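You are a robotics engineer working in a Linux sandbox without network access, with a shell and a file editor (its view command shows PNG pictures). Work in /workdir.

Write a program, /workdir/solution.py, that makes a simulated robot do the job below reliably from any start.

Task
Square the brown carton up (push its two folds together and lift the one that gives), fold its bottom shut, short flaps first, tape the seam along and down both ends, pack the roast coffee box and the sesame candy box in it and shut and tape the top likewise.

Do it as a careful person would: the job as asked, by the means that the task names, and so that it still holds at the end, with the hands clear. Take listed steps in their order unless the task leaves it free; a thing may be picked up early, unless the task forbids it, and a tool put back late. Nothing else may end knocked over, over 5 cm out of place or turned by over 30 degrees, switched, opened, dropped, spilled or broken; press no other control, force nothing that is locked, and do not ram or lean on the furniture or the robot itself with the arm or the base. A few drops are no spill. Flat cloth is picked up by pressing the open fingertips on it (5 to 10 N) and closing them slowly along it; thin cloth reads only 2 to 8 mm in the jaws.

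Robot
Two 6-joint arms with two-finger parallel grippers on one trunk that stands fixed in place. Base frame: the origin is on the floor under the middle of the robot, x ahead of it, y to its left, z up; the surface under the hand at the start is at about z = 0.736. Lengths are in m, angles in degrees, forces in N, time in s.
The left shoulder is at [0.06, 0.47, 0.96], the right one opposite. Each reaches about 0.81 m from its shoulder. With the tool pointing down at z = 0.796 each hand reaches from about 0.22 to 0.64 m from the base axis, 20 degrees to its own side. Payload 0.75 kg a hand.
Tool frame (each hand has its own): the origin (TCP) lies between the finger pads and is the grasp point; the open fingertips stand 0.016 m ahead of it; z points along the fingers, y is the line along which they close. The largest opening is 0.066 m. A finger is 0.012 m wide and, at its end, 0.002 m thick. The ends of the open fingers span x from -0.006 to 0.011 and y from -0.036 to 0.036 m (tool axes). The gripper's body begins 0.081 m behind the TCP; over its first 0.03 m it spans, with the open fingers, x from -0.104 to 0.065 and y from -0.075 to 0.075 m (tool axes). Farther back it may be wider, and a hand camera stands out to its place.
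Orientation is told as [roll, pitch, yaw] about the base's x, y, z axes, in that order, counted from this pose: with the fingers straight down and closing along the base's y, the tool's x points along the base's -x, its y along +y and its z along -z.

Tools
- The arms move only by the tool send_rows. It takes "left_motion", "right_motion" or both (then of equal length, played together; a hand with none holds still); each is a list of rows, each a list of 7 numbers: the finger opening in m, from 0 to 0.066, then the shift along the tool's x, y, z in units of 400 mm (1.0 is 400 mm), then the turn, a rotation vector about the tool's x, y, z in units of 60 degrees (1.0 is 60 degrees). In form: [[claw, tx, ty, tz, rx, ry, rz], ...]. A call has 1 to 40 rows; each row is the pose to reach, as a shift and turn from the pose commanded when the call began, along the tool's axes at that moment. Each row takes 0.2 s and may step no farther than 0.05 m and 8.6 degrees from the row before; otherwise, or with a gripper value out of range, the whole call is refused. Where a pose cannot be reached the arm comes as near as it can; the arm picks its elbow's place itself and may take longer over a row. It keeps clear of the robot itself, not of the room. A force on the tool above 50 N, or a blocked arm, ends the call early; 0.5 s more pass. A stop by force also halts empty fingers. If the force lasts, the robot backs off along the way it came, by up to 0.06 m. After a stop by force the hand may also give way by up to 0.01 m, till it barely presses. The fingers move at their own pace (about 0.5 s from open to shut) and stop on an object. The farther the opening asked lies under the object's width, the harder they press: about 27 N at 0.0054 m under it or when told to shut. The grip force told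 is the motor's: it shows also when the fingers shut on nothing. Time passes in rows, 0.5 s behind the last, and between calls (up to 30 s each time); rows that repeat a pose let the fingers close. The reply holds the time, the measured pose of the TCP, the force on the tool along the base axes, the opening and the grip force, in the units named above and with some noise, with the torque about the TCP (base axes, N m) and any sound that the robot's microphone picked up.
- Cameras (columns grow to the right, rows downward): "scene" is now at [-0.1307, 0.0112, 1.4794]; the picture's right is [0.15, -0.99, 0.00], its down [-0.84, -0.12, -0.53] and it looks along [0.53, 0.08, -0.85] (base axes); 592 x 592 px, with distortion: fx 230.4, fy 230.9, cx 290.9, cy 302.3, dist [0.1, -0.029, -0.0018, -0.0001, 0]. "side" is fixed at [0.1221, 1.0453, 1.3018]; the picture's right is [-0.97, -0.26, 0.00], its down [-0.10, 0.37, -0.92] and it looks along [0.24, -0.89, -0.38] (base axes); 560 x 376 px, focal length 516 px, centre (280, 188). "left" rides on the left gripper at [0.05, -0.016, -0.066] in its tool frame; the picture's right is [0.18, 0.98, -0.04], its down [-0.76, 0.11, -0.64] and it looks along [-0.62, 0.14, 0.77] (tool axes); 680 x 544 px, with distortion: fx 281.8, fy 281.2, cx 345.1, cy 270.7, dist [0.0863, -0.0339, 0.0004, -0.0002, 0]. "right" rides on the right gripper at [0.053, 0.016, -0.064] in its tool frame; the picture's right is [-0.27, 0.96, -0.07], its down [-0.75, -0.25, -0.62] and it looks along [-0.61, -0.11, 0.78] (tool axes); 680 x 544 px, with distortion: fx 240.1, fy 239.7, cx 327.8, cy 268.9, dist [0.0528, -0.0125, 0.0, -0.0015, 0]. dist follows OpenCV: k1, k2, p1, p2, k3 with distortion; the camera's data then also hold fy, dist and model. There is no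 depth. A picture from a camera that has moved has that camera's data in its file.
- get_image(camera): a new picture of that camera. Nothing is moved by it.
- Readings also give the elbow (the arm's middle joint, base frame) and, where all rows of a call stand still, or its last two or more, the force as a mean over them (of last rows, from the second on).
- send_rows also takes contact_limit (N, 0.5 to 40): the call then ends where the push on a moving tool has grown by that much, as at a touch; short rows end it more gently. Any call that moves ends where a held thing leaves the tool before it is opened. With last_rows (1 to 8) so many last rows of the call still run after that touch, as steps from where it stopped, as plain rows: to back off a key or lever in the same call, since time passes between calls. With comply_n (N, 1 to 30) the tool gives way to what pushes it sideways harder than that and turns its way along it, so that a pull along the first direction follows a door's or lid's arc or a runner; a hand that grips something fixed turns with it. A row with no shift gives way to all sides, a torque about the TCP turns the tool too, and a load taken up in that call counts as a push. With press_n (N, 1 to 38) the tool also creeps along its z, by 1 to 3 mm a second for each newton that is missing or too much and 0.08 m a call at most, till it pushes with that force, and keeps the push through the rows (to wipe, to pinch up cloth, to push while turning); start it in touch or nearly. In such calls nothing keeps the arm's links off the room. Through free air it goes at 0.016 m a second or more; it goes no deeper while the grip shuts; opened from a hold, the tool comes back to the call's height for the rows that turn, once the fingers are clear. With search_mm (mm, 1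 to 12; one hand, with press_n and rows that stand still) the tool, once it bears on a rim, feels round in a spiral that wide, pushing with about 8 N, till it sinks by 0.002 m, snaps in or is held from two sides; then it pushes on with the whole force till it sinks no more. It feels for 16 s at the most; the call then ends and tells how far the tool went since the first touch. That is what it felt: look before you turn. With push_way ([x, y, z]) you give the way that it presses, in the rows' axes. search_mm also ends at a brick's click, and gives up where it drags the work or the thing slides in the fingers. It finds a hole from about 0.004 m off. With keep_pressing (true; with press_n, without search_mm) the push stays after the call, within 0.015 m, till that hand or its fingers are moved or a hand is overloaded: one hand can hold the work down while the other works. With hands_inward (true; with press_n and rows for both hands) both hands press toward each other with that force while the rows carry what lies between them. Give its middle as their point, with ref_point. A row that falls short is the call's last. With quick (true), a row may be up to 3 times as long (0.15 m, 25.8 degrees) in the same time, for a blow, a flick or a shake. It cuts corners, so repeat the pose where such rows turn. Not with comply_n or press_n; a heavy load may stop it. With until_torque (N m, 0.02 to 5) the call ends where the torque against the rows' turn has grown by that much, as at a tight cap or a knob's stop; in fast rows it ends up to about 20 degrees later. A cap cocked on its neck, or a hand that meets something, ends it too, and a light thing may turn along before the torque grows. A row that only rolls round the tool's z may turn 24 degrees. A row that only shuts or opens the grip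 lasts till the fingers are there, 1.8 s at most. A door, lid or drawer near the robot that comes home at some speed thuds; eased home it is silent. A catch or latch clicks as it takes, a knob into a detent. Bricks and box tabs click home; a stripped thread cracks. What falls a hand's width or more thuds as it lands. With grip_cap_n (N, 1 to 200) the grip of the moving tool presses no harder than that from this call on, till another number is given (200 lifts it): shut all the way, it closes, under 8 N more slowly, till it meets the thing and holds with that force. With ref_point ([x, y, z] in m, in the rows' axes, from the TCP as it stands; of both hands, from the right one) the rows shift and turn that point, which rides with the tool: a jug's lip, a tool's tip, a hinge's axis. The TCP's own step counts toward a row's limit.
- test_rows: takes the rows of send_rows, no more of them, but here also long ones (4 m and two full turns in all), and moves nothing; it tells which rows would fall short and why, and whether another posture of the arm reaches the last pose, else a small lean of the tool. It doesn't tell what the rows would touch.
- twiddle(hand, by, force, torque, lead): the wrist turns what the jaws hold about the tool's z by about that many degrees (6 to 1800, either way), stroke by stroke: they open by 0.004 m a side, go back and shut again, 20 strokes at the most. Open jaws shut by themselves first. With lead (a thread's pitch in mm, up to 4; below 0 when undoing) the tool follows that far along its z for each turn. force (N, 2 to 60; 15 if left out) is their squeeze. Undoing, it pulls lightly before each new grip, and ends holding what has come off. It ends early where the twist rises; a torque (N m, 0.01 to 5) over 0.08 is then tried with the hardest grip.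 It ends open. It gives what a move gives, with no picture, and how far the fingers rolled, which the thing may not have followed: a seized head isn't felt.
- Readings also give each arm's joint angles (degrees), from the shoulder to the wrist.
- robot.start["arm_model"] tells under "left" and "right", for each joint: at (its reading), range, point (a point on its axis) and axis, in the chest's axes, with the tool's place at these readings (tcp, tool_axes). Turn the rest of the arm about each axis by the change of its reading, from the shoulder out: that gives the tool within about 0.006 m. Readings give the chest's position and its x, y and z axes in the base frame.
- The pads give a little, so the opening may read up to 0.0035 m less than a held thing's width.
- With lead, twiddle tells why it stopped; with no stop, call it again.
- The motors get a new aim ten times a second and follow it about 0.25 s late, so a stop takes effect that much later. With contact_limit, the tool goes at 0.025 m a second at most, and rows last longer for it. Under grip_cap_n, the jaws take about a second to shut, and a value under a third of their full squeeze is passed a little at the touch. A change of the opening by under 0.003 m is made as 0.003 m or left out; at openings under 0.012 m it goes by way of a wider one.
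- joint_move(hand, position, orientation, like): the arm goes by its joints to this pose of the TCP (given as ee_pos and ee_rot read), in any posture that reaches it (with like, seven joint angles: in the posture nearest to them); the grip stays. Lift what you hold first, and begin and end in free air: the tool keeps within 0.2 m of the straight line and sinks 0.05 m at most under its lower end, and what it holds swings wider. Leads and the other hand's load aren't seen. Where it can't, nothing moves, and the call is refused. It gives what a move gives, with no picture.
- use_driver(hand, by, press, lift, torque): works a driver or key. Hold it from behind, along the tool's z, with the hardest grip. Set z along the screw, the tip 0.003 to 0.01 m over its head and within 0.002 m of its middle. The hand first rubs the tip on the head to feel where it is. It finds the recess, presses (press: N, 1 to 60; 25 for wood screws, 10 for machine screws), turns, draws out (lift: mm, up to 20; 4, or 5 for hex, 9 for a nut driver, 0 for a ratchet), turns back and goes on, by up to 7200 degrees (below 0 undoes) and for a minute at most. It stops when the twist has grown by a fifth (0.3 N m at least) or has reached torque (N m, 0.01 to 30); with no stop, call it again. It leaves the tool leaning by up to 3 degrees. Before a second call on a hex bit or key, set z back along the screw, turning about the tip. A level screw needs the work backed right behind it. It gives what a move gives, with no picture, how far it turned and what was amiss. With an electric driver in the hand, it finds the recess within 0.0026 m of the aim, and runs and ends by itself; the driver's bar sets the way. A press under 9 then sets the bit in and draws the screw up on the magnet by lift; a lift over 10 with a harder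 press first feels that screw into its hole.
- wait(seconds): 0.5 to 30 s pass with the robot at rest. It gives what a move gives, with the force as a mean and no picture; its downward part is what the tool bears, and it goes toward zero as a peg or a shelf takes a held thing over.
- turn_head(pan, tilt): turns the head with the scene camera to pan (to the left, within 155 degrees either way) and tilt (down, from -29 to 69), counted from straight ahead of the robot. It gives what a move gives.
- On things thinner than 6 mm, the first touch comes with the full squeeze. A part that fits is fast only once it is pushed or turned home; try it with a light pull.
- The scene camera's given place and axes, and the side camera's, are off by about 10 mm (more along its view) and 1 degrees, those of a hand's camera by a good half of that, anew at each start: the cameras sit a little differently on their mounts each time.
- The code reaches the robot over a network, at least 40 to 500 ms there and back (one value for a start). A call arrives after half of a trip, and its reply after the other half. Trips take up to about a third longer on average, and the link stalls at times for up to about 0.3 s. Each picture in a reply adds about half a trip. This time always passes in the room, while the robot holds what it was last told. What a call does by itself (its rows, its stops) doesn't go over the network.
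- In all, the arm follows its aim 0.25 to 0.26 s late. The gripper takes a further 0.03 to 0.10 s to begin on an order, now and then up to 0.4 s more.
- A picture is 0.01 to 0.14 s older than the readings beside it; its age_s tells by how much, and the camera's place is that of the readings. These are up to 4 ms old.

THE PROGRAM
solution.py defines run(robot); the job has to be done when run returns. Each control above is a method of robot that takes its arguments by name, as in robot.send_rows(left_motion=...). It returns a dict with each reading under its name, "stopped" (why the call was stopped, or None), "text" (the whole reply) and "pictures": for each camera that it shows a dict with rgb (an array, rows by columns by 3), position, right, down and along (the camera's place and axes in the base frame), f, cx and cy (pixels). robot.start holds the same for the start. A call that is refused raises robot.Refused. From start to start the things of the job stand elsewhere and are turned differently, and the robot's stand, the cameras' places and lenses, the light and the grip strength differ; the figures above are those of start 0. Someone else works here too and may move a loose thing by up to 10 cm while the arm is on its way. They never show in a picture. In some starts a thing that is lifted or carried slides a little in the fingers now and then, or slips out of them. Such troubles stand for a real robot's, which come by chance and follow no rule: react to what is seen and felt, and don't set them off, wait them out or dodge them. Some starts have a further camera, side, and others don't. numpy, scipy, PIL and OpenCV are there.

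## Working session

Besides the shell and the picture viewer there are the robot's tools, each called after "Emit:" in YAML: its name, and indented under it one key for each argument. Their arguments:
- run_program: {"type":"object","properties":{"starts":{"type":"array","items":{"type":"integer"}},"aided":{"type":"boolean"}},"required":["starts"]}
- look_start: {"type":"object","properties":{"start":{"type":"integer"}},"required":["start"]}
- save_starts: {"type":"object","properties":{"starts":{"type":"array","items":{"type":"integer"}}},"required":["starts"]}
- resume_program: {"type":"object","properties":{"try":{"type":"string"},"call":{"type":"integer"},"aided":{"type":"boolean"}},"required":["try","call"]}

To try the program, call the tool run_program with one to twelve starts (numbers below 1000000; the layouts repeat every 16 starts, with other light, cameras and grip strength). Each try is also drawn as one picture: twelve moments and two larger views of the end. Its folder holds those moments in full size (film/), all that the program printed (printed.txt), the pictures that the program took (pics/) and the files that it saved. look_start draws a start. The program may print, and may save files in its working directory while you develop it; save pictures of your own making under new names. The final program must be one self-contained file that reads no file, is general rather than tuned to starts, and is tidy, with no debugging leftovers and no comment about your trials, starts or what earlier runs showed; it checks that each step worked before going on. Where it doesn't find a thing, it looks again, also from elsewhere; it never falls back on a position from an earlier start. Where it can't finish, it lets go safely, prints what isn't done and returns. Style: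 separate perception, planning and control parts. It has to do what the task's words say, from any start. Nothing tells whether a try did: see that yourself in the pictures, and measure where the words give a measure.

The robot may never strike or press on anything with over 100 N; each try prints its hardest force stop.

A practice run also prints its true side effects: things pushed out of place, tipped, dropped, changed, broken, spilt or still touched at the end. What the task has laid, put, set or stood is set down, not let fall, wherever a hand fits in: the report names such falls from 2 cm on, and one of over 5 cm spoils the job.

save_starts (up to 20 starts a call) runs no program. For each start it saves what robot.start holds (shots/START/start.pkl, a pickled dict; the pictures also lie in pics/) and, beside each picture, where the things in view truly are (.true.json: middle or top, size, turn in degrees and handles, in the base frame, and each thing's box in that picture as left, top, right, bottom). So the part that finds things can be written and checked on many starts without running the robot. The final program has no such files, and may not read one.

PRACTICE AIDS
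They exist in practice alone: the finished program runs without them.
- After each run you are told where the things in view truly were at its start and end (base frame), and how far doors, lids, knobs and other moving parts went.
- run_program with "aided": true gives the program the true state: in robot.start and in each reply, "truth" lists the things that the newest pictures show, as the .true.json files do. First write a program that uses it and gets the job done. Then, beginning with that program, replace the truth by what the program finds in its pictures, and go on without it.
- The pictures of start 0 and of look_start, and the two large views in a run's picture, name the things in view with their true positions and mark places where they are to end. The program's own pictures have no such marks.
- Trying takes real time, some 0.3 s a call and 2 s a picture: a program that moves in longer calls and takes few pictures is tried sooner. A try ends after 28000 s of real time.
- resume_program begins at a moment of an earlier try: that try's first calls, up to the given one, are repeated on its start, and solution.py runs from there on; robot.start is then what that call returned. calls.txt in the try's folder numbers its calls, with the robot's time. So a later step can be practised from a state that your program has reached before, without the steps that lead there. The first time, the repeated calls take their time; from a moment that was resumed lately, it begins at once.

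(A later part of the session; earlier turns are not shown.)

Emit:
run_program:
  starts: [200,201,202,203,204,205,206,207,208,209,210,211]

```text
start 200: the program ran to its end; ended at 1269 s after 697 calls; force stops 0; side effects: none; picture: runs/111_start200/film.png
truly, at the start (base frame, m): brown carton middle [0.355, -0.161, 0.733], turned -106.0 degrees; roast coffee box middle [0.484, 0.013, 0.759], turned -1.0 degrees; brown carton inside top [0.312, -0.149, 0.809], turned -106.0 degrees; sesame candy box middle [0.359, 0.098, 0.75], turned 5.0 degrees; brown carton back top flap middle [0.399, -0.329, 0.742], turned to 0.0 degrees (shut 90.0, open 0.0); brown carton back wall middle [0.313, -0.305, 0.742], turned to 178.0 degrees (shut 90.0, open 0.0); brown carton front top flap middle [0.44, -0.185, 0.733], turned to 0.0 degrees (shut 90.0, open 0.0); brown carton back bottom flap middle [0.228, -0.281, 0.742], turned to 0.0 degrees (shut 90.0, open 0.0); brown carton left top flap middle [0.446, -0.15, 0.739], turned to 0.0 degrees (shut 90.0, open 0.0); brown carton left wall middle [0.364, -0.127, 0.739], turned to 2.0 degrees (shut 90.0, open 0.0); brown carton front bottom flap middle [0.269, -0.136, 0.733], turned to 0.0 degrees (shut 90.0, open 0.0); brown carton left bottom flap middle [0.283, -0.104, 0.739], turned to 0.0 degrees (shut 90.0, open 0.0); red tape gun middle [0.355, -0.547, 0.76], turned 5.0 degrees; carton leaflet middle [0.701, -0.285, 0.864], turned -92.0 degrees
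truly, at the end (base frame, m): brown carton middle [0.351, -0.13, 0.783], turned 155.0 degrees; roast coffee box middle [0.332, -0.035, 0.766], turned -112.0 degrees; brown carton inside top [0.384, -0.06, 0.739], turned 155.0 degrees; sesame candy box middle [0.41, -0.069, 0.756], turned -114.0 degrees; red tape gun middle [0.357, -0.548, 0.76], turned 6.0 degrees
truly, parts that move: brown carton back top flap turns from 90 (shut) to 0 (open) degrees: 0 at the start, -25.9 to 90.5 on the way, 90.3 at the end; brown carton back wall turns from 90 (shut) to 0 (open) degrees: 178 at the start, 45 to 178 on the way, 92.1 at the end; brown carton front top flap turns from 90 (shut) to 0 (open) degrees: 0 at the start, -82.7 to 90.3 on the way, 90.3 at the end; brown carton back bottom flap turns from 90 (shut) to 0 (open) degrees: 0 at the start, -24.7 to 90.6 on the way, 90 at the end; brown carton left top flap turns from 90 (shut) to 0 (open) degrees: 0 at the start, 0 to 102.4 on the way, 90 at the end; brown carton left wall turns from 90 (shut) to 0 (open) degrees: 2 at the start, 2 to 135 on the way, 87.9 at the end; brown carton front bottom flap turns from 90 (shut) to 0 (open) degrees: 0 at the start, -82.5 to 90.3 on the way, 90 at the end; brown carton left bottom flap turns from 90 (shut) to 0 (open) degrees: 0 at the start, -4.8 to 101.3 on the way, 89.7 at the end
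The carton is packed, shut and taped.

start 201: the program ran to its end; ended at 1235 s after 673 calls; force stops 0; side effects: none; picture: runs/111_start201/film.png
truly, at the start (base frame, m): brown carton middle [0.375, -0.104, 0.739], turned -29.0 degrees; roast coffee box middle [0.578, 0.057, 0.766], turned 120.0 degrees; brown carton inside top [0.353, -0.143, 0.816], turned -29.0 degrees; sesame candy box middle [0.268, 0.178, 0.757], turned -150.0 degrees; brown carton back bottom flap middle [0.463, -0.254, 0.749], turned to 0.0 degrees (shut 90.0, open 0.0); brown carton back wall middle [0.506, -0.176, 0.749], turned to 178.0 degrees (shut 90.0, open 0.0); red tape gun middle [0.465, -0.517, 0.767], turned 56.0 degrees; brown carton left top flap middle [0.385, -0.012, 0.746], turned to 0.0 degrees (shut 90.0, open 0.0); brown carton front bottom flap middle [0.332, -0.182, 0.739], turned to 0.0 degrees (shut 90.0, open 0.0); brown carton front top flap middle [0.418, -0.026, 0.739], turned to 0.0 degrees (shut 90.0, open 0.0); brown carton left bottom flap middle [0.303, -0.161, 0.746], turned to 0.0 degrees (shut 90.0, open 0.0); brown carton left wall middle [0.344, -0.087, 0.746], turned to 2.0 degrees (shut 90.0, open 0.0); brown carton back top flap middle [0.549, -0.098, 0.749], turned to 0.0 degrees (shut 90.0, open 0.0); brown carton right top flap middle [0.578, -0.118, 0.742], turned to -0.0 degrees (shut 90.0, open 0.0); carton leaflet middle [0.756, -0.085, 0.87], turned -85.0 degrees
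truly, at the end (base frame, m): brown carton middle [0.354, -0.138, 0.79], turned 154.0 degrees; roast coffee box middle [0.326, -0.04, 0.773], turned 65.0 degrees; brown carton inside top [0.387, -0.069, 0.745], turned 154.0 degrees; sesame candy box middle [0.399, -0.069, 0.762], turned -115.0 degrees; red tape gun middle [0.475, -0.516, 0.767], turned 52.0 degrees
truly, parts that move: brown carton back bottom flap turns from 90 (shut) to 0 (open) degrees: 0 at the start, -23.1 to 90.6 on the way, 90 at the end; brown carton back wall turns from 90 (shut) to 0 (open) degrees: 178 at the start, 45 to 178 on the way, 92.6 at the end; brown carton left top flap turns from 90 (shut) to 0 (open) degrees: 0 at the start, -0.6 to 102.7 on the way, 90 at the end; brown carton front bottom flap turns from 90 (shut) to 0 (open) degrees: 0 at the start, -83.2 to 90.3 on the way, 90 at the end; brown carton front top flap turns from 90 (shut) to 0 (open) degrees: 0 at the start, -82.4 to 90.3 on the way, 90.2 at the end; brown carton left bottom flap turns from 90 (shut) to 0 (open) degrees: 0 at the start, -5.1 to 106.3 on the way, 89.7 at the end; brown carton left wall turns from 90 (shut) to 0 (open) degrees: 2 at the start, 2 to 135 on the way, 87.4 at the end; brown carton back top flap turns from 90 (shut) to 0 (open) degrees: 0 at the start, -25.9 to 90.5 on the way, 90.3 at the end
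The carton is packed, shut and taped.

start 202: the program ran to its end; ended at 1020 s after 610 calls; force stops 0; side effects: none; picture: runs/111_start202/film.png
truly, at the start (base frame, m): roast coffee box middle [0.466, 0.203, 0.773], turned -127.0 degrees; brown carton inside top [0.269, 0.003, 0.823], turned -93.0 degrees; sesame candy box middle [0.344, 0.19, 0.764], turned -109.0 degrees; brown carton back wall middle [0.306, -0.149, 0.756], turned to 178.0 degrees (shut 90.0, open 0.0); brown carton back bottom flap middle [0.217, -0.145, 0.756], turned to 0.0 degrees (shut 90.0, open 0.0); brown carton left wall middle [0.315, 0.036, 0.753], turned to 2.0 degrees (shut 90.0, open 0.0); brown carton front bottom flap middle [0.225, 0.005, 0.746], turned to 0.0 degrees (shut 90.0, open 0.0); brown carton left bottom flap middle [0.23, 0.04, 0.753], turned to 0.0 degrees (shut 90.0, open 0.0); brown carton back top flap middle [0.395, -0.153, 0.756], turned to 0.0 degrees (shut 90.0, open 0.0); brown carton front top flap middle [0.402, -0.004, 0.746], turned to 0.0 degrees (shut 90.0, open 0.0); brown carton left top flap middle [0.4, 0.032, 0.753], turned to 0.0 degrees (shut 90.0, open 0.0); carton leaflet middle [0.656, -0.028, 0.877], turned -97.0 degrees
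truly, at the end (base frame, m): brown carton middle [0.362, -0.143, 0.797], turned 154.0 degrees; roast coffee box middle [0.336, -0.045, 0.781], turned 65.0 degrees; brown carton inside top [0.395, -0.073, 0.752], turned 154.0 degrees; sesame candy box middle [0.408, -0.074, 0.769], turned -116.0 degrees; red tape gun middle [0.506, -0.458, 0.774], turned -27.0 degrees
truly, parts that move: brown carton back wall turns from 90 (shut) to 0 (open) degrees: 178 at the start, 45 to 178 on the way, 91 at the end; brown carton back bottom flap turns from 90 (shut) to 0 (open) degrees: 0 at the start, -24.4 to 90.7 on the way, 90 at the end; brown carton left wall turns from 90 (shut) to 0 (open) degrees: 2 at the start, 2 to 135 on the way, 89 at the end; brown carton front bottom flap turns from 90 (shut) to 0 (open) degrees: 0 at the start, -83.3 to 90.3 on the way, 90 at the end; brown carton left bottom flap turns from 90 (shut) to 0 (open) degrees: 0 at the start, -5 to 104.5 on the way, 89.7 at the end; brown carton back top flap turns from 90 (shut) to 0 (open) degrees: 0 at the start, -26.2 to 90.7 on the way, 90.3 at the end; brown carton front top flap turns from 90 (shut) to 0 (open) degrees: 0 at the start, -82.9 to 90.3 on the way, 90.3 at the end; brown carton left top flap turns from 90 (shut) to 0 (open) degrees: 0 at the start, -0.9 to 105.7 on the way, 90 at the end
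The carton is packed, shut and taped.

start 203: the program ran to its end; ended at 1144 s after 667 calls; force stops 0; side effects: none; picture: runs/111_start203/film.png
truly, at the start (base frame, m): brown carton middle [0.49, -0.175, 0.734], turned -79.0 degrees; roast coffee box middle [0.435, 0.082, 0.763], turned 145.0 degrees; brown carton inside top [0.446, -0.183, 0.81], turned -79.0 degrees; sesame candy box middle [0.325, 0.111, 0.752], turned 56.0 degrees; brown carton back bottom flap middle [0.43, -0.338, 0.743], turned to 0.0 degrees (shut 90.0, open 0.0); brown carton front bottom flap middle [0.403, -0.191, 0.734], turned to 0.0 degrees (shut 90.0, open 0.0); brown carton left bottom flap middle [0.4, -0.156, 0.74], turned to 0.0 degrees (shut 90.0, open 0.0); brown carton back wall middle [0.517, -0.322, 0.743], turned to 178.0 degrees (shut 90.0, open 0.0); brown carton left wall middle [0.483, -0.14, 0.74], turned to 2.0 degrees (shut 90.0, open 0.0); brown carton back top flap middle [0.605, -0.306, 0.743], turned to 0.0 degrees (shut 90.0, open 0.0); brown carton front top flap middle [0.577, -0.158, 0.734], turned to 0.0 degrees (shut 90.0, open 0.0); brown carton left top flap middle [0.567, -0.124, 0.74], turned to 0.0 degrees (shut 90.0, open 0.0); red tape gun middle [0.512, -0.513, 0.761], turned -25.0 degrees; carton leaflet middle [0.811, -0.205, 0.864], turned -87.0 degrees
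truly, at the end (base frame, m): brown carton middle [0.362, -0.138, 0.784], turned 156.0 degrees; roast coffee box middle [0.327, -0.043, 0.77], turned 72.0 degrees; brown carton inside top [0.393, -0.068, 0.74], turned 156.0 degrees; sesame candy box middle [0.411, -0.074, 0.758], turned 68.0 degrees; red tape gun middle [0.517, -0.519, 0.761], turned -27.0 degrees
truly, parts that move: brown carton back bottom flap turns from 90 (shut) to 0 (open) degrees: 0 at the start, -24.5 to 90.6 on the way, 90 at the end; brown carton front bottom flap turns from 90 (shut) to 0 (open) degrees: 0 at the start, -83.1 to 90.3 on the way, 90 at the end; brown carton left bottom flap turns from 90 (shut) to 0 (open) degrees: 0 at the start, -4.9 to 102.4 on the way, 89.7 at the end; brown carton back wall turns from 90 (shut) to 0 (open) degrees: 178 at the start, 45 to 178 on the way, 92.5 at the end; brown carton left wall turns from 90 (shut) to 0 (open) degrees: 2 at the start, 2 to 135 on the way, 87.5 at the end; brown carton back top flap turns from 90 (shut) to 0 (open) degrees: 0 at the start, -26.3 to 90.5 on the way, 90.3 at the end; brown carton front top flap turns from 90 (shut) to 0 (open) degrees: 0 at the start, -83.1 to 90.3 on the way, 90.3 at the end; brown carton left top flap turns from 90 (shut) to 0 (open) degrees: 0 at the start, -1 to 103.7 on the way, 90 at the end
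The carton is packed, shut and taped.

start 204: the program ran to its end; ended at 1436 s after 795 calls; force stops 0; side effects: none; picture: runs/111_start204/film.png
truly, at the start (base frame, m): roast coffee box middle [0.406, 0.014, 0.776], turned 104.0 degrees; brown carton inside top [0.577, -0.158, 0.824], turned 177.0 degrees; sesame candy box middle [0.517, 0.035, 0.766], turned 172.0 degrees; brown carton right wall middle [0.39, -0.194, 0.75], turned to 2.0 degrees (shut 90.0, open 0.0); brown carton right top flap middle [0.386, -0.279, 0.75], turned to -0.0 degrees (shut 90.0, open 0.0); brown carton back wall middle [0.425, -0.196, 0.756], turned to 178.0 degrees (shut 90.0, open 0.0); brown carton back top flap middle [0.421, -0.284, 0.756], turned to 0.0 degrees (shut 90.0, open 0.0); brown carton right bottom flap middle [0.394, -0.109, 0.75], turned to -0.0 degrees (shut 90.0, open 0.0); brown carton back bottom flap middle [0.429, -0.107, 0.756], turned to 0.0 degrees (shut 90.0, open 0.0); brown carton front top flap middle [0.571, -0.291, 0.747], turned to 0.0 degrees (shut 90.0, open 0.0); brown carton left wall middle [0.61, -0.204, 0.754], turned to 2.0 degrees (shut 90.0, open 0.0); brown carton front bottom flap middle [0.579, -0.114, 0.747], turned to 0.0 degrees (shut 90.0, open 0.0); brown carton left top flap middle [0.606, -0.289, 0.754], turned to 0.0 degrees (shut 90.0, open 0.0); brown carton left bottom flap middle [0.614, -0.119, 0.754], turned to 0.0 degrees (shut 90.0, open 0.0)
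truly, at the end (base frame, m): brown carton middle [0.355, -0.138, 0.798], turned 153.0 degrees; roast coffee box middle [0.328, -0.036, 0.783], turned 65.0 degrees; brown carton inside top [0.389, -0.069, 0.753], turned 153.0 degrees; sesame candy box middle [0.4, -0.072, 0.771], turned 63.0 degrees; red tape gun middle [0.47, -0.619, 0.774], turned -33.0 degrees; yellow lantern pane middle [0.485, 0.833, 0.806], turned -89.0 degrees
truly, parts that move: brown carton right wall turns from 90 (shut) to 0 (open) degrees: 2 at the start, 2 to 135 on the way, 88.5 at the end; brown carton right top flap turns from 90 (shut) to 0 (open) degrees: -0 at the start, -0 to 104.8 on the way, 90 at the end; brown carton back wall turns from 90 (shut) to 0 (open) degrees: 178 at the start, 45 to 178 on the way, 91.5 at the end; brown carton back top flap turns from 90 (shut) to 0 (open) degrees: 0 at the start, -26.3 to 90.6 on the way, 90.3 at the end; brown carton right bottom flap turns from 90 (shut) to 0 (open) degrees: -0 at the start, -0.4 to 102.8 on the way, 89.7 at the end; brown carton back bottom flap turns from 90 (shut) to 0 (open) degrees: 0 at the start, -25.7 to 90.7 on the way, 90 at the end; brown carton front top flap turns from 90 (shut) to 0 (open) degrees: 0 at the start, -83 to 90.3 on the way, 90.2 at the end; brown carton left wall turns from 90 (shut) to 0 (open) degrees: 2 at the start, 2 to 135 on the way, 88.5 at the end
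Trying again, because the fingers came down on something
Trying again, because stopped in row 3 (left hand): the held thing left the tool; the commanded pose is now the measured one
Trying again, because stopped in row 1 (left hand): the held thing left the tool; the commanded pose is now the measured one
The carton is packed, shut and taped.

start 205: the program ran to its end; ended at 1107 s after 614 calls; force stops 0; side effects: none; picture: runs/111_start205/film.png
truly, at the start (base frame, m): brown carton middle [0.439, 0.001, 0.751], turned -82.0 degrees; roast coffee box middle [0.279, 0.153, 0.779], turned -69.0 degrees; brown carton inside top [0.394, -0.005, 0.828], turned -82.0 degrees; sesame candy box middle [0.445, 0.181, 0.769], turned 12.0 degrees; brown carton back bottom flap middle [0.371, -0.16, 0.76], turned to 0.0 degrees (shut 90.0, open 0.0); brown carton front bottom flap middle [0.351, -0.011, 0.751], turned to 0.0 degrees (shut 90.0, open 0.0); brown carton left bottom flap middle [0.35, 0.024, 0.758], turned to 0.0 degrees (shut 90.0, open 0.0); brown carton back wall middle [0.459, -0.148, 0.76], turned to 178.0 degrees (shut 90.0, open 0.0); brown carton left wall middle [0.434, 0.036, 0.758], turned to 2.0 degrees (shut 90.0, open 0.0); brown carton back top flap middle [0.547, -0.135, 0.76], turned to 0.0 degrees (shut 90.0, open 0.0); brown carton front top flap middle [0.527, 0.013, 0.751], turned to 0.0 degrees (shut 90.0, open 0.0); brown carton left top flap middle [0.518, 0.047, 0.758], turned to 0.0 degrees (shut 90.0, open 0.0); red tape gun middle [0.445, -0.438, 0.779], turned 41.0 degrees; carton leaflet middle [0.726, -0.175, 0.882], turned -90.0 degrees
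truly, at the end (base frame, m): brown carton middle [0.352, -0.141, 0.802], turned 153.0 degrees; roast coffee box middle [0.328, -0.041, 0.786], turned -116.0 degrees; brown carton inside top [0.387, -0.073, 0.757], turned 153.0 degrees; sesame candy box middle [0.4, -0.08, 0.775], turned -116.0 degrees; red tape gun middle [0.45, -0.435, 0.779], turned 39.0 degrees
truly, parts that move: brown carton back bottom flap turns from 90 (shut) to 0 (open) degrees: 0 at the start, -24.7 to 90.6 on the way, 90 at the end; brown carton front bottom flap turns from 90 (shut) to 0 (open) degrees: 0 at the start, -82.9 to 90.3 on the way, 90 at the end; brown carton left bottom flap turns from 90 (shut) to 0 (open) degrees: 0 at the start, -4.7 to 100.6 on the way, 89.7 at the end; brown carton back wall turns from 90 (shut) to 0 (open) degrees: 178 at the start, 45 to 178 on the way, 92.5 at the end; brown carton left wall turns from 90 (shut) to 0 (open) degrees: 2 at the start, 2 to 135 on the way, 87.5 at the end; brown carton back top flap turns from 90 (shut) to 0 (open) degrees: 0 at the start, -25.7 to 90.5 on the way, 90.3 at the end; brown carton front top flap turns from 90 (shut) to 0 (open) degrees: 0 at the start, -82.7 to 90.3 on the way, 90.3 at the end; brown carton left top flap turns from 90 (shut) to 0 (open) degrees: 0 at the start, 0 to 103.5 on the way, 90 at the end
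The carton is packed, shut and taped.

start 206: the program ran to its end; ended at 1196 s after 692 calls; force stops 0; side effects: none; picture: runs/111_start206/film.png
truly, at the start (base frame, m): brown carton middle [0.327, -0.134, 0.738], turned -95.0 degrees; roast coffee box middle [0.301, 0.06, 0.766], turned -4.0 degrees; brown carton inside top [0.282, -0.13, 0.814], turned -95.0 degrees; sesame candy box middle [0.468, -0.005, 0.756], turned -4.0 degrees; brown carton back top flap middle [0.402, -0.291, 0.747], turned to 0.0 degrees (shut 90.0, open 0.0); brown carton back wall middle [0.314, -0.283, 0.747], turned to 178.0 degrees (shut 90.0, open 0.0); brown carton left wall middle [0.33, -0.099, 0.744], turned to 2.0 degrees (shut 90.0, open 0.0); brown carton left top flap middle [0.415, -0.106, 0.744], turned to 0.0 degrees (shut 90.0, open 0.0); brown carton front top flap middle [0.415, -0.141, 0.738], turned to 0.0 degrees (shut 90.0, open 0.0); brown carton left bottom flap middle [0.245, -0.091, 0.744], turned to 0.0 degrees (shut 90.0, open 0.0); brown carton back bottom flap middle [0.225, -0.275, 0.747], turned to 0.0 degrees (shut 90.0, open 0.0); brown carton front bottom flap middle [0.238, -0.126, 0.738], turned to 0.0 degrees (shut 90.0, open 0.0); red tape gun middle [0.432, -0.59, 0.765], turned -2.0 degrees; carton leaflet middle [0.775, -0.166, 0.869], turned -89.0 degrees
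truly, at the end (base frame, m): brown carton middle [0.367, -0.148, 0.788], turned 143.0 degrees; roast coffee box middle [0.363, -0.042, 0.773], turned -126.0 degrees; brown carton inside top [0.413, -0.086, 0.744], turned 143.0 degrees; sesame candy box middle [0.431, -0.095, 0.762], turned -126.0 degrees; red tape gun middle [0.429, -0.596, 0.765], turned -6.0 degrees; yellow lantern pane middle [0.443, 0.827, 0.796], turned -90.0 degrees; red lantern pane middle [0.5, 0.827, 0.796], turned -90.0 degrees
truly, parts that move: brown carton back top flap turns from 90 (shut) to 0 (open) degrees: 0 at the start, -26.2 to 90.5 on the way, 90.3 at the end; brown carton back wall turns from 90 (shut) to 0 (open) degrees: 178 at the start, 45 to 178 on the way, 92.5 at the end; brown carton left wall turns from 90 (shut) to 0 (open) degrees: 2 at the start, 2 to 135 on the way, 87.5 at the end; brown carton left top flap turns from 90 (shut) to 0 (open) degrees: 0 at the start, -0.6 to 104.6 on the way, 90 at the end; brown carton front top flap turns from 90 (shut) to 0 (open) degrees: 0 at the start, -82.4 to 90.3 on the way, 90.3 at the end; brown carton left bottom flap turns from 90 (shut) to 0 (open) degrees: 0 at the start, -5 to 106.7 on the way, 89.7 at the end; brown carton back bottom flap turns from 90 (shut) to 0 (open) degrees: 0 at the start, -24.5 to 90.6 on the way, 90 at the end; brown carton front bottom flap turns from 90 (shut) to 0 (open) degrees: 0 at the start, -82.8 to 90.3 on the way, 90 at the end
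Trying again, because the left hand cannot reach [0.49 0.08 0.83]
The carton is packed, shut and taped.

start 207: the program ran to its end; ended at 982 s after 608 calls; force stops 0; side effects: none; picture: runs/111_start207/film.png
truly, at the start (base frame, m): brown carton middle [0.38, -0.028, 0.747], turned -83.0 degrees; roast coffee box middle [0.384, 0.143, 0.776], turned -139.0 degrees; brown carton inside top [0.335, -0.034, 0.824], turned -83.0 degrees; sesame candy box middle [0.259, 0.225, 0.766], turned 88.0 degrees; brown carton back bottom flap middle [0.309, -0.188, 0.756], turned to 0.0 degrees (shut 90.0, open 0.0); brown carton front bottom flap middle [0.292, -0.039, 0.747], turned to 0.0 degrees (shut 90.0, open 0.0); brown carton left bottom flap middle [0.291, -0.004, 0.753], turned to 0.0 degrees (shut 90.0, open 0.0); brown carton back wall middle [0.398, -0.177, 0.756], turned to 178.0 degrees (shut 90.0, open 0.0); brown carton left wall middle [0.376, 0.007, 0.753], turned to 2.0 degrees (shut 90.0, open 0.0); brown carton back top flap middle [0.486, -0.167, 0.756], turned to 0.0 degrees (shut 90.0, open 0.0); brown carton left top flap middle [0.46, 0.017, 0.753], turned to 0.0 degrees (shut 90.0, open 0.0); brown carton front top flap middle [0.468, -0.018, 0.747], turned to 0.0 degrees (shut 90.0, open 0.0)
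truly, at the end (base frame, m): brown carton middle [0.359, -0.129, 0.798], turned 153.0 degrees; roast coffee box middle [0.332, -0.028, 0.783], turned 65.0 degrees; sesame candy box middle [0.404, -0.062, 0.771], turned 64.0 degrees; red tape gun middle [0.515, -0.435, 0.774], turned 59.0 degrees
truly, parts that move: brown carton back bottom flap turns from 90 (shut) to 0 (open) degrees: 0 at the start, -25.2 to 90.6 on the way, 90 at the end; brown carton front bottom flap turns from 90 (shut) to 0 (open) degrees: 0 at the start, -83.1 to 90.3 on the way, 90 at the end; brown carton left bottom flap turns from 90 (shut) to 0 (open) degrees: 0 at the start, -5.2 to 103.6 on the way, 89.7 at the end; brown carton back wall turns from 90 (shut) to 0 (open) degrees: 178 at the start, 45 to 178 on the way, 92.6 at the end; brown carton left wall turns from 90 (shut) to 0 (open) degrees: 2 at the start, 2 to 135 on the way, 87.4 at the end; brown carton back top flap turns from 90 (shut) to 0 (open) degrees: 0 at the start, -26.9 to 90.5 on the way, 90.3 at the end; brown carton left top flap turns from 90 (shut) to 0 (open) degrees: 0 at the start, -0.9 to 105.8 on the way, 90 at the end; brown carton front top flap turns from 90 (shut) to 0 (open) degrees: 0 at the start, -83.1 to 90.3 on the way, 90.3 at the end
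The carton is packed, shut and taped.

start 208: the program ran to its end; ended at 1065 s after 671 calls; force stops 0; side effects: none; picture: runs/111_start208/film.png
truly, at the start (base frame, m): roast coffee box middle [0.576, 0.08, 0.768], turned -14.0 degrees; brown carton inside top [0.383, -0.102, 0.815], turned -113.0 degrees; sesame candy box middle [0.372, 0.085, 0.758], turned -22.0 degrees; brown carton back bottom flap middle [0.284, -0.224, 0.747], turned to 0.0 degrees (shut 90.0, open 0.0); brown carton front bottom flap middle [0.342, -0.085, 0.738], turned to 0.0 degrees (shut 90.0, open 0.0); brown carton left bottom flap middle [0.359, -0.054, 0.744], turned to 0.0 degrees (shut 90.0, open 0.0); yellow lantern pane middle [0.601, 0.911, 0.791], turned -97.0 degrees; brown carton back wall middle [0.366, -0.258, 0.747], turned to 178.0 degrees (shut 90.0, open 0.0); brown carton right bottom flap middle [0.274, -0.258, 0.741], turned to -0.0 degrees (shut 90.0, open 0.0); brown carton left wall middle [0.437, -0.087, 0.744], turned to 2.0 degrees (shut 90.0, open 0.0); brown carton right wall middle [0.353, -0.29, 0.741], turned to 2.0 degrees (shut 90.0, open 0.0); red lantern pane middle [0.653, 0.905, 0.791], turned -97.0 degrees; brown carton back top flap middle [0.448, -0.292, 0.747], turned to 0.0 degrees (shut 90.0, open 0.0); brown carton front top flap middle [0.506, -0.153, 0.738], turned to 0.0 degrees (shut 90.0, open 0.0); brown carton left top flap middle [0.516, -0.119, 0.744], turned to 0.0 degrees (shut 90.0, open 0.0); brown carton right top flap middle [0.431, -0.323, 0.741], turned to -0.0 degrees (shut 90.0, open 0.0)
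truly, at the end (base frame, m): brown carton middle [0.359, -0.138, 0.789], turned 154.0 degrees; roast coffee box middle [0.334, -0.039, 0.776], turned -116.0 degrees; brown carton inside top [0.392, -0.069, 0.744], turned 154.0 degrees; sesame candy box middle [0.412, -0.074, 0.763], turned -115.0 degrees; red tape gun middle [0.421, -0.539, 0.765], turned -29.0 degrees
truly, parts that move: brown carton back bottom flap turns from 90 (shut) to 0 (open) degrees: 0 at the start, -24.7 to 90.8 on the way, 90 at the end; brown carton front bottom flap turns from 90 (shut) to 0 (open) degrees: 0 at the start, -82.7 to 90.3 on the way, 90 at the end; brown carton left bottom flap turns from 90 (shut) to 0 (open) degrees: 0 at the start, -4.8 to 101.9 on the way, 89.7 at the end; brown carton back wall turns from 90 (shut) to 0 (open) degrees: 178 at the start, 45 to 178 on the way, 90.8 at the end; brown carton right bottom flap turns from 90 (shut) to 0 (open) degrees: -0 at the start, -0.8 to 109.3 on the way, 89.7 at the end; brown carton left wall turns from 90 (shut) to 0 (open) degrees: 2 at the start, 2 to 135 on the way, 89.2 at the end; brown carton right wall turns from 90 (shut) to 0 (open) degrees: 2 at the start, 2 to 135 on the way, 89.2 at the end; brown carton back top flap turns from 90 (shut) to 0 (open) degrees: 0 at the start, -25.2 to 90.7 on the way, 90.3 at the end
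The carton is packed, shut and taped.

start 209: the program ran to its end; ended at 976 s after 617 calls; force stops 0; side effects: none; picture: runs/111_start209/film.png
truly, at the start (base frame, m): brown carton middle [0.355, -0.009, 0.745], turned -109.0 degrees; roast coffee box middle [0.574, 0.076, 0.774], turned 138.0 degrees; brown carton inside top [0.313, 0.005, 0.821], turned -109.0 degrees; sesame candy box middle [0.395, 0.201, 0.764], turned 95.0 degrees; brown carton back wall middle [0.307, -0.152, 0.754], turned to 178.0 degrees (shut 90.0, open 0.0); brown carton left wall middle [0.366, 0.024, 0.751], turned to 2.0 degrees (shut 90.0, open 0.0); brown carton back top flap middle [0.392, -0.18, 0.754], turned to 0.0 degrees (shut 90.0, open 0.0); brown carton front top flap middle [0.439, -0.038, 0.745], turned to 0.0 degrees (shut 90.0, open 0.0); brown carton left top flap middle [0.447, -0.003, 0.751], turned to 0.0 degrees (shut 90.0, open 0.0); brown carton back bottom flap middle [0.223, -0.123, 0.754], turned to 0.0 degrees (shut 90.0, open 0.0); brown carton front bottom flap middle [0.271, 0.019, 0.745], turned to 0.0 degrees (shut 90.0, open 0.0); brown carton left bottom flap middle [0.286, 0.051, 0.751], turned to 0.0 degrees (shut 90.0, open 0.0); red tape gun middle [0.488, -0.407, 0.772], turned 14.0 degrees
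truly, at the end (base frame, m): brown carton middle [0.375, -0.143, 0.795], turned 153.0 degrees; roast coffee box middle [0.347, -0.044, 0.781], turned 65.0 degrees; brown carton inside top [0.41, -0.075, 0.751], turned 153.0 degrees; sesame candy box middle [0.419, -0.076, 0.769], turned 64.0 degrees; red tape gun middle [0.491, -0.4, 0.772], turned 14.0 degrees
truly, parts that move: brown carton back wall turns from 90 (shut) to 0 (open) degrees: 178 at the start, 45 to 178 on the way, 92.6 at the end; brown carton left wall turns from 90 (shut) to 0 (open) degrees: 2 at the start, 2 to 135 on the way, 87.4 at the end; brown carton back top flap turns from 90 (shut) to 0 (open) degrees: 0 at the start, -23.4 to 90.5 on the way, 90.3 at the end; brown carton front top flap turns from 90 (shut) to 0 (open) degrees: 0 at the start, -82.3 to 90.3 on the way, 90.3 at the end; brown carton left top flap turns from 90 (shut) to 0 (open) degrees: 0 at the start, -1.4 to 104.5 on the way, 90 at the end; brown carton back bottom flap turns from 90 (shut) to 0 (open) degrees: 0 at the start, -21.8 to 90.5 on the way, 90 at the end; brown carton front bottom flap turns from 90 (shut) to 0 (open) degrees: 0 at the start, -82.6 to 90.3 on the way, 90 at the end; brown carton left bottom flap turns from 90 (shut) to 0 (open) degrees: 0 at the start, -5.1 to 101.8 on the way, 89.7 at the end
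The carton is packed, shut and taped.

start 210: the program ran to its end; ended at 1175 s after 675 calls; force stops 0; side effects: none; picture: runs/111_start210/film.png
truly, at the start (base frame, m): roast coffee box middle [0.629, 0.127, 0.765], turned -66.0 degrees; brown carton inside top [0.343, -0.144, 0.811], turned -87.0 degrees; sesame candy box middle [0.382, 0.055, 0.754], turned 151.0 degrees; brown carton back wall middle [0.397, -0.291, 0.743], turned to 178.0 degrees (shut 90.0, open 0.0); brown carton left wall middle [0.386, -0.106, 0.741], turned to 2.0 degrees (shut 90.0, open 0.0); brown carton front bottom flap middle [0.299, -0.147, 0.734], turned to 0.0 degrees (shut 90.0, open 0.0); brown carton left bottom flap middle [0.301, -0.111, 0.741], turned to 0.0 degrees (shut 90.0, open 0.0); brown carton back bottom flap middle [0.308, -0.296, 0.743], turned to 0.0 degrees (shut 90.0, open 0.0); brown carton front top flap middle [0.477, -0.136, 0.734], turned to 0.0 degrees (shut 90.0, open 0.0); brown carton left top flap middle [0.471, -0.101, 0.741], turned to 0.0 degrees (shut 90.0, open 0.0); brown carton back top flap middle [0.485, -0.286, 0.743], turned to 0.0 degrees (shut 90.0, open 0.0); yellow lantern pane middle [0.506, 0.893, 0.788], turned -89.0 degrees; red lantern pane middle [0.559, 0.894, 0.788], turned -89.0 degrees; red tape gun middle [0.512, -0.475, 0.761], turned 14.0 degrees; carton leaflet middle [0.738, -0.174, 0.865], turned -88.0 degrees; green lantern pane middle [0.609, 0.894, 0.788], turned -89.0 degrees
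truly, at the end (base frame, m): brown carton middle [0.356, -0.136, 0.785], turned 154.0 degrees; roast coffee box middle [0.325, -0.036, 0.772], turned -115.0 degrees; brown carton inside top [0.389, -0.066, 0.74], turned 154.0 degrees; sesame candy box middle [0.402, -0.065, 0.76], turned 65.0 degrees; red tape gun middle [0.52, -0.476, 0.761], turned 15.0 degrees
truly, parts that move: brown carton back wall turns from 90 (shut) to 0 (open) degrees: 178 at the start, 45 to 178 on the way, 92.5 at the end; brown carton left wall turns from 90 (shut) to 0 (open) degrees: 2 at the start, 2 to 135 on the way, 87.5 at the end; brown carton front bottom flap turns from 90 (shut) to 0 (open) degrees: 0 at the start, -82.9 to 90.3 on the way, 90 at the end; brown carton left bottom flap turns from 90 (shut) to 0 (open) degrees: 0 at the start, -5 to 102.6 on the way, 89.7 at the end; brown carton back bottom flap turns from 90 (shut) to 0 (open) degrees: 0 at the start, -24.9 to 90.8 on the way, 90 at the end; brown carton front top flap turns from 90 (shut) to 0 (open) degrees: 0 at the start, -82.5 to 90.3 on the way, 90.3 at the end; brown carton left top flap turns from 90 (shut) to 0 (open) degrees: 0 at the start, -1 to 104.2 on the way, 90 at the end; brown carton back top flap turns from 90 (shut) to 0 (open) degrees: 0 at the start, -26 to 90.5 on the way, 90.3 at the end
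The carton is packed, shut and taped.

start 211: the program ran to its end; ended at 1003 s after 642 calls; force stops 0; side effects: none; picture: runs/111_start211/film.png
truly, at the start (base frame, m): brown carton middle [0.497, 0.006, 0.736], turned -99.0 degrees; roast coffee box middle [0.394, 0.18, 0.766], turned 160.0 degrees; brown carton inside top [0.453, 0.013, 0.813], turned -99.0 degrees; sesame candy box middle [0.571, 0.158, 0.755], turned 174.0 degrees; brown carton back bottom flap middle [0.386, -0.128, 0.745], turned to 0.0 degrees (shut 90.0, open 0.0); brown carton back wall middle [0.473, -0.142, 0.745], turned to 178.0 degrees (shut 90.0, open 0.0); brown carton front bottom flap middle [0.41, 0.02, 0.736], turned to 0.0 degrees (shut 90.0, open 0.0); brown carton left bottom flap middle [0.419, 0.054, 0.742], turned to 0.0 degrees (shut 90.0, open 0.0); brown carton left wall middle [0.503, 0.041, 0.742], turned to 2.0 degrees (shut 90.0, open 0.0); brown carton back top flap middle [0.561, -0.156, 0.745], turned to 0.0 degrees (shut 90.0, open 0.0); brown carton front top flap middle [0.585, -0.008, 0.736], turned to 0.0 degrees (shut 90.0, open 0.0); brown carton left top flap middle [0.587, 0.027, 0.742], turned to 0.0 degrees (shut 90.0, open 0.0)
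truly, at the end (base frame, m): brown carton middle [0.364, -0.14, 0.787], turned 154.0 degrees; roast coffee box middle [0.343, -0.052, 0.773], turned 66.0 degrees; brown carton inside top [0.397, -0.07, 0.742], turned 154.0 degrees; sesame candy box middle [0.431, -0.084, 0.762], turned 64.0 degrees; red tape gun middle [0.565, -0.419, 0.763], turned -30.0 degrees
truly, parts that move: brown carton back bottom flap turns from 90 (shut) to 0 (open) degrees: 0 at the start, -21.7 to 90.6 on the way, 90 at the end; brown carton back wall turns from 90 (shut) to 0 (open) degrees: 178 at the start, 45 to 178 on the way, 92.5 at the end; brown carton front bottom flap turns from 90 (shut) to 0 (open) degrees: 0 at the start, -82.8 to 90.3 on the way, 90 at the end; brown carton left bottom flap turns from 90 (shut) to 0 (open) degrees: 0 at the start, -5 to 101.4 on the way, 89.7 at the end; brown carton left wall turns from 90 (shut) to 0 (open) degrees: 2 at the start, 2 to 135 on the way, 87.5 at the end; brown carton back top flap turns from 90 (shut) to 0 (open) degrees: 0 at the start, -24.8 to 90.5 on the way, 90.3 at the end; brown carton front top flap turns from 90 (shut) to 0 (open) degrees: 0 at the start, -81.8 to 90.3 on the way, 90.3 at the end; brown carton left top flap turns from 90 (shut) to 0 (open) degrees: 0 at the start, -0.6 to 101.7 on the way, 90 at the end
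Trying again, because stopped in row 3 (left hand): the held thing left the tool; the commanded pose is now the measured one
The carton is packed, shut and taped.
```

```bash
cd /workdir/dev && python3 fin.py '111*'; cd /workdir; wc -l solution.py; ls runs | tail -20; cat dev/fin.py
```

```text
2644 solution.py
110_start87
110_start88
110_start89
110_start90
110_start91
110_start92
110_start93
110_start94
111_start200
111_start201
111_start202
111_start203
111_start204
111_start205
111_start206
111_start207
111_start208
111_start209
111_start210
111_start211
"""end state of unaided runs: last head picture and last right-hand picture"""
from lib import *
import glob
T=[];N=[]
for r in sorted(glob.glob(f'/workdir/runs/{sys.argv[1]}')):
    f=sorted(glob.glob(r+'/pics/*_scene.png'),key=lambda f:int(f.split('/')[-1].split('_')[0]))[-1]; c=json.load(open(f[:-3]+'json')); d=np.array([.385,-.065,.80])-c['position']
    u,v=(int(c[k]+c['f']*(d@c[a])/(d@c['along'])) for k,a in(('cx','right'),('cy','down')))
    T.append(cv2.resize(cv2.imread(f)[v-45:v+45,u-52:u+52],None,fx=3,fy=3,interpolation=cv2.INTER_CUBIC))
    f=[f for f in sorted(glob.glob(r+'/pics/*_right.png'),key=lambda f:int(f.split('/')[-1].split('_')[0])) if json.load(open(f[:-3]+'json'))['along'][1]>.4][-1]; T.append(cv2.imread(f)[70:330,250:550]); N+=[r.split('start')[-1],'']
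sheet(T,6,208,180,names=N)
```

View /tmp/m.png

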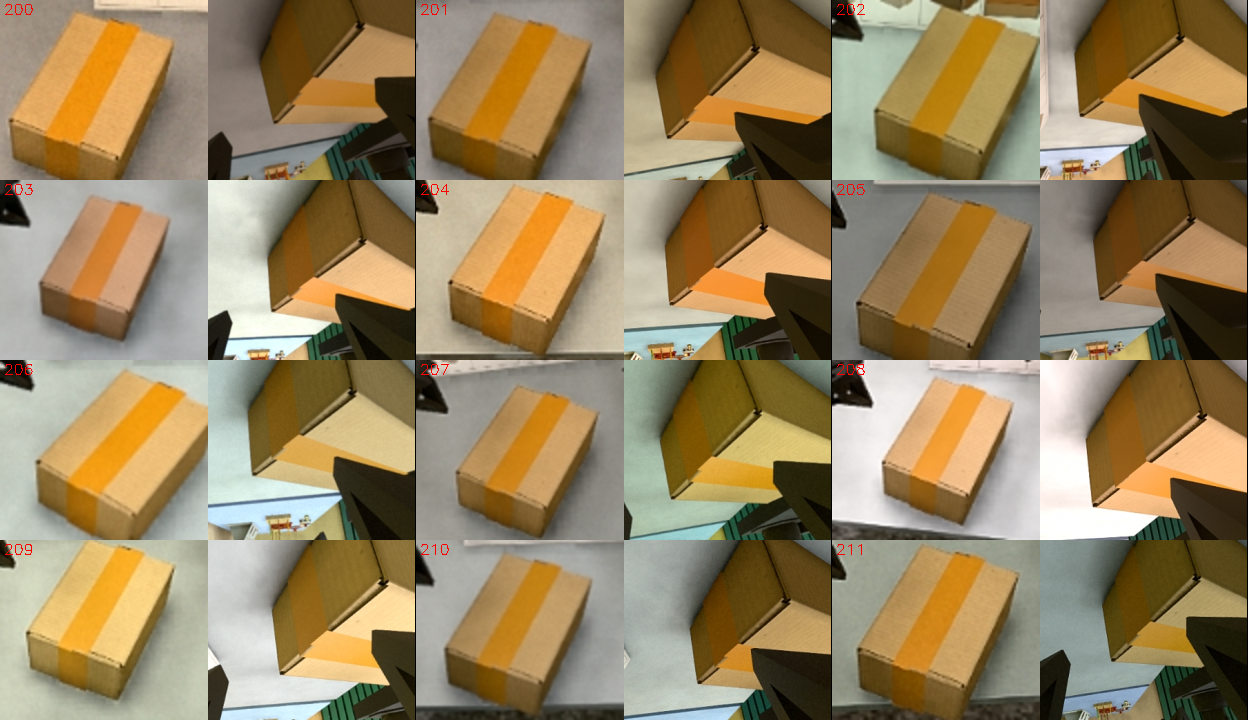

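```bash
cd /workdir; for s in 204 206 211; do echo == $s; cat runs/111_start$s/printed.txt; ls runs/111_start$s; wc -l runs/111_start$s/calls.txt; grep -n -i -E "left the|stopp|short" runs/111_start$s/calls.txt | cut -c1-200 | head -10; done; head -5 runs/111_start204/calls.txt | cut -c1-200
```

```text
== 204
Trying again, because the fingers came down on something
Trying again, because stopped in row 3 (left hand): the held thing left the tool; the commanded pose is now the measured one
Trying again, because stopped in row 1 (left hand): the held thing left the tool; the commanded pose is now the measured one
The carton is packed, shut and taped.
calls.txt
film
film.png
pics
printed.txt
solution.py
795 runs/111_start204/calls.txt
== 206
Trying again, because the left hand cannot reach [0.49 0.08 0.83]
The carton is packed, shut and taped.
calls.txt
film
film.png
pics
printed.txt
solution.py
692 runs/111_start206/calls.txt
== 211
Trying again, because stopped in row 3 (left hand): the held thing left the tool; the commanded pose is now the measured one
The carton is packed, shut and taped.
calls.txt
film
film.png
pics
printed.txt
solution.py
642 runs/111_start211/calls.txt
1 3.7 s send_rows
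2 4.8 s joint_move
3 7.8 s send_rows
4 8.8 s joint_move
5 10.3 s turn_head
```

```bash
cd /workdir; cp solution.py /tmp/sol_before.py; cat dev/build.sh; diff -rq src src_111
```

```text
#!/bin/bash
cat /workdir/src/[a-z]_*.py > /workdir/solution.py && python3 -m py_compile /workdir/solution.py && wc /workdir/solution.py
```

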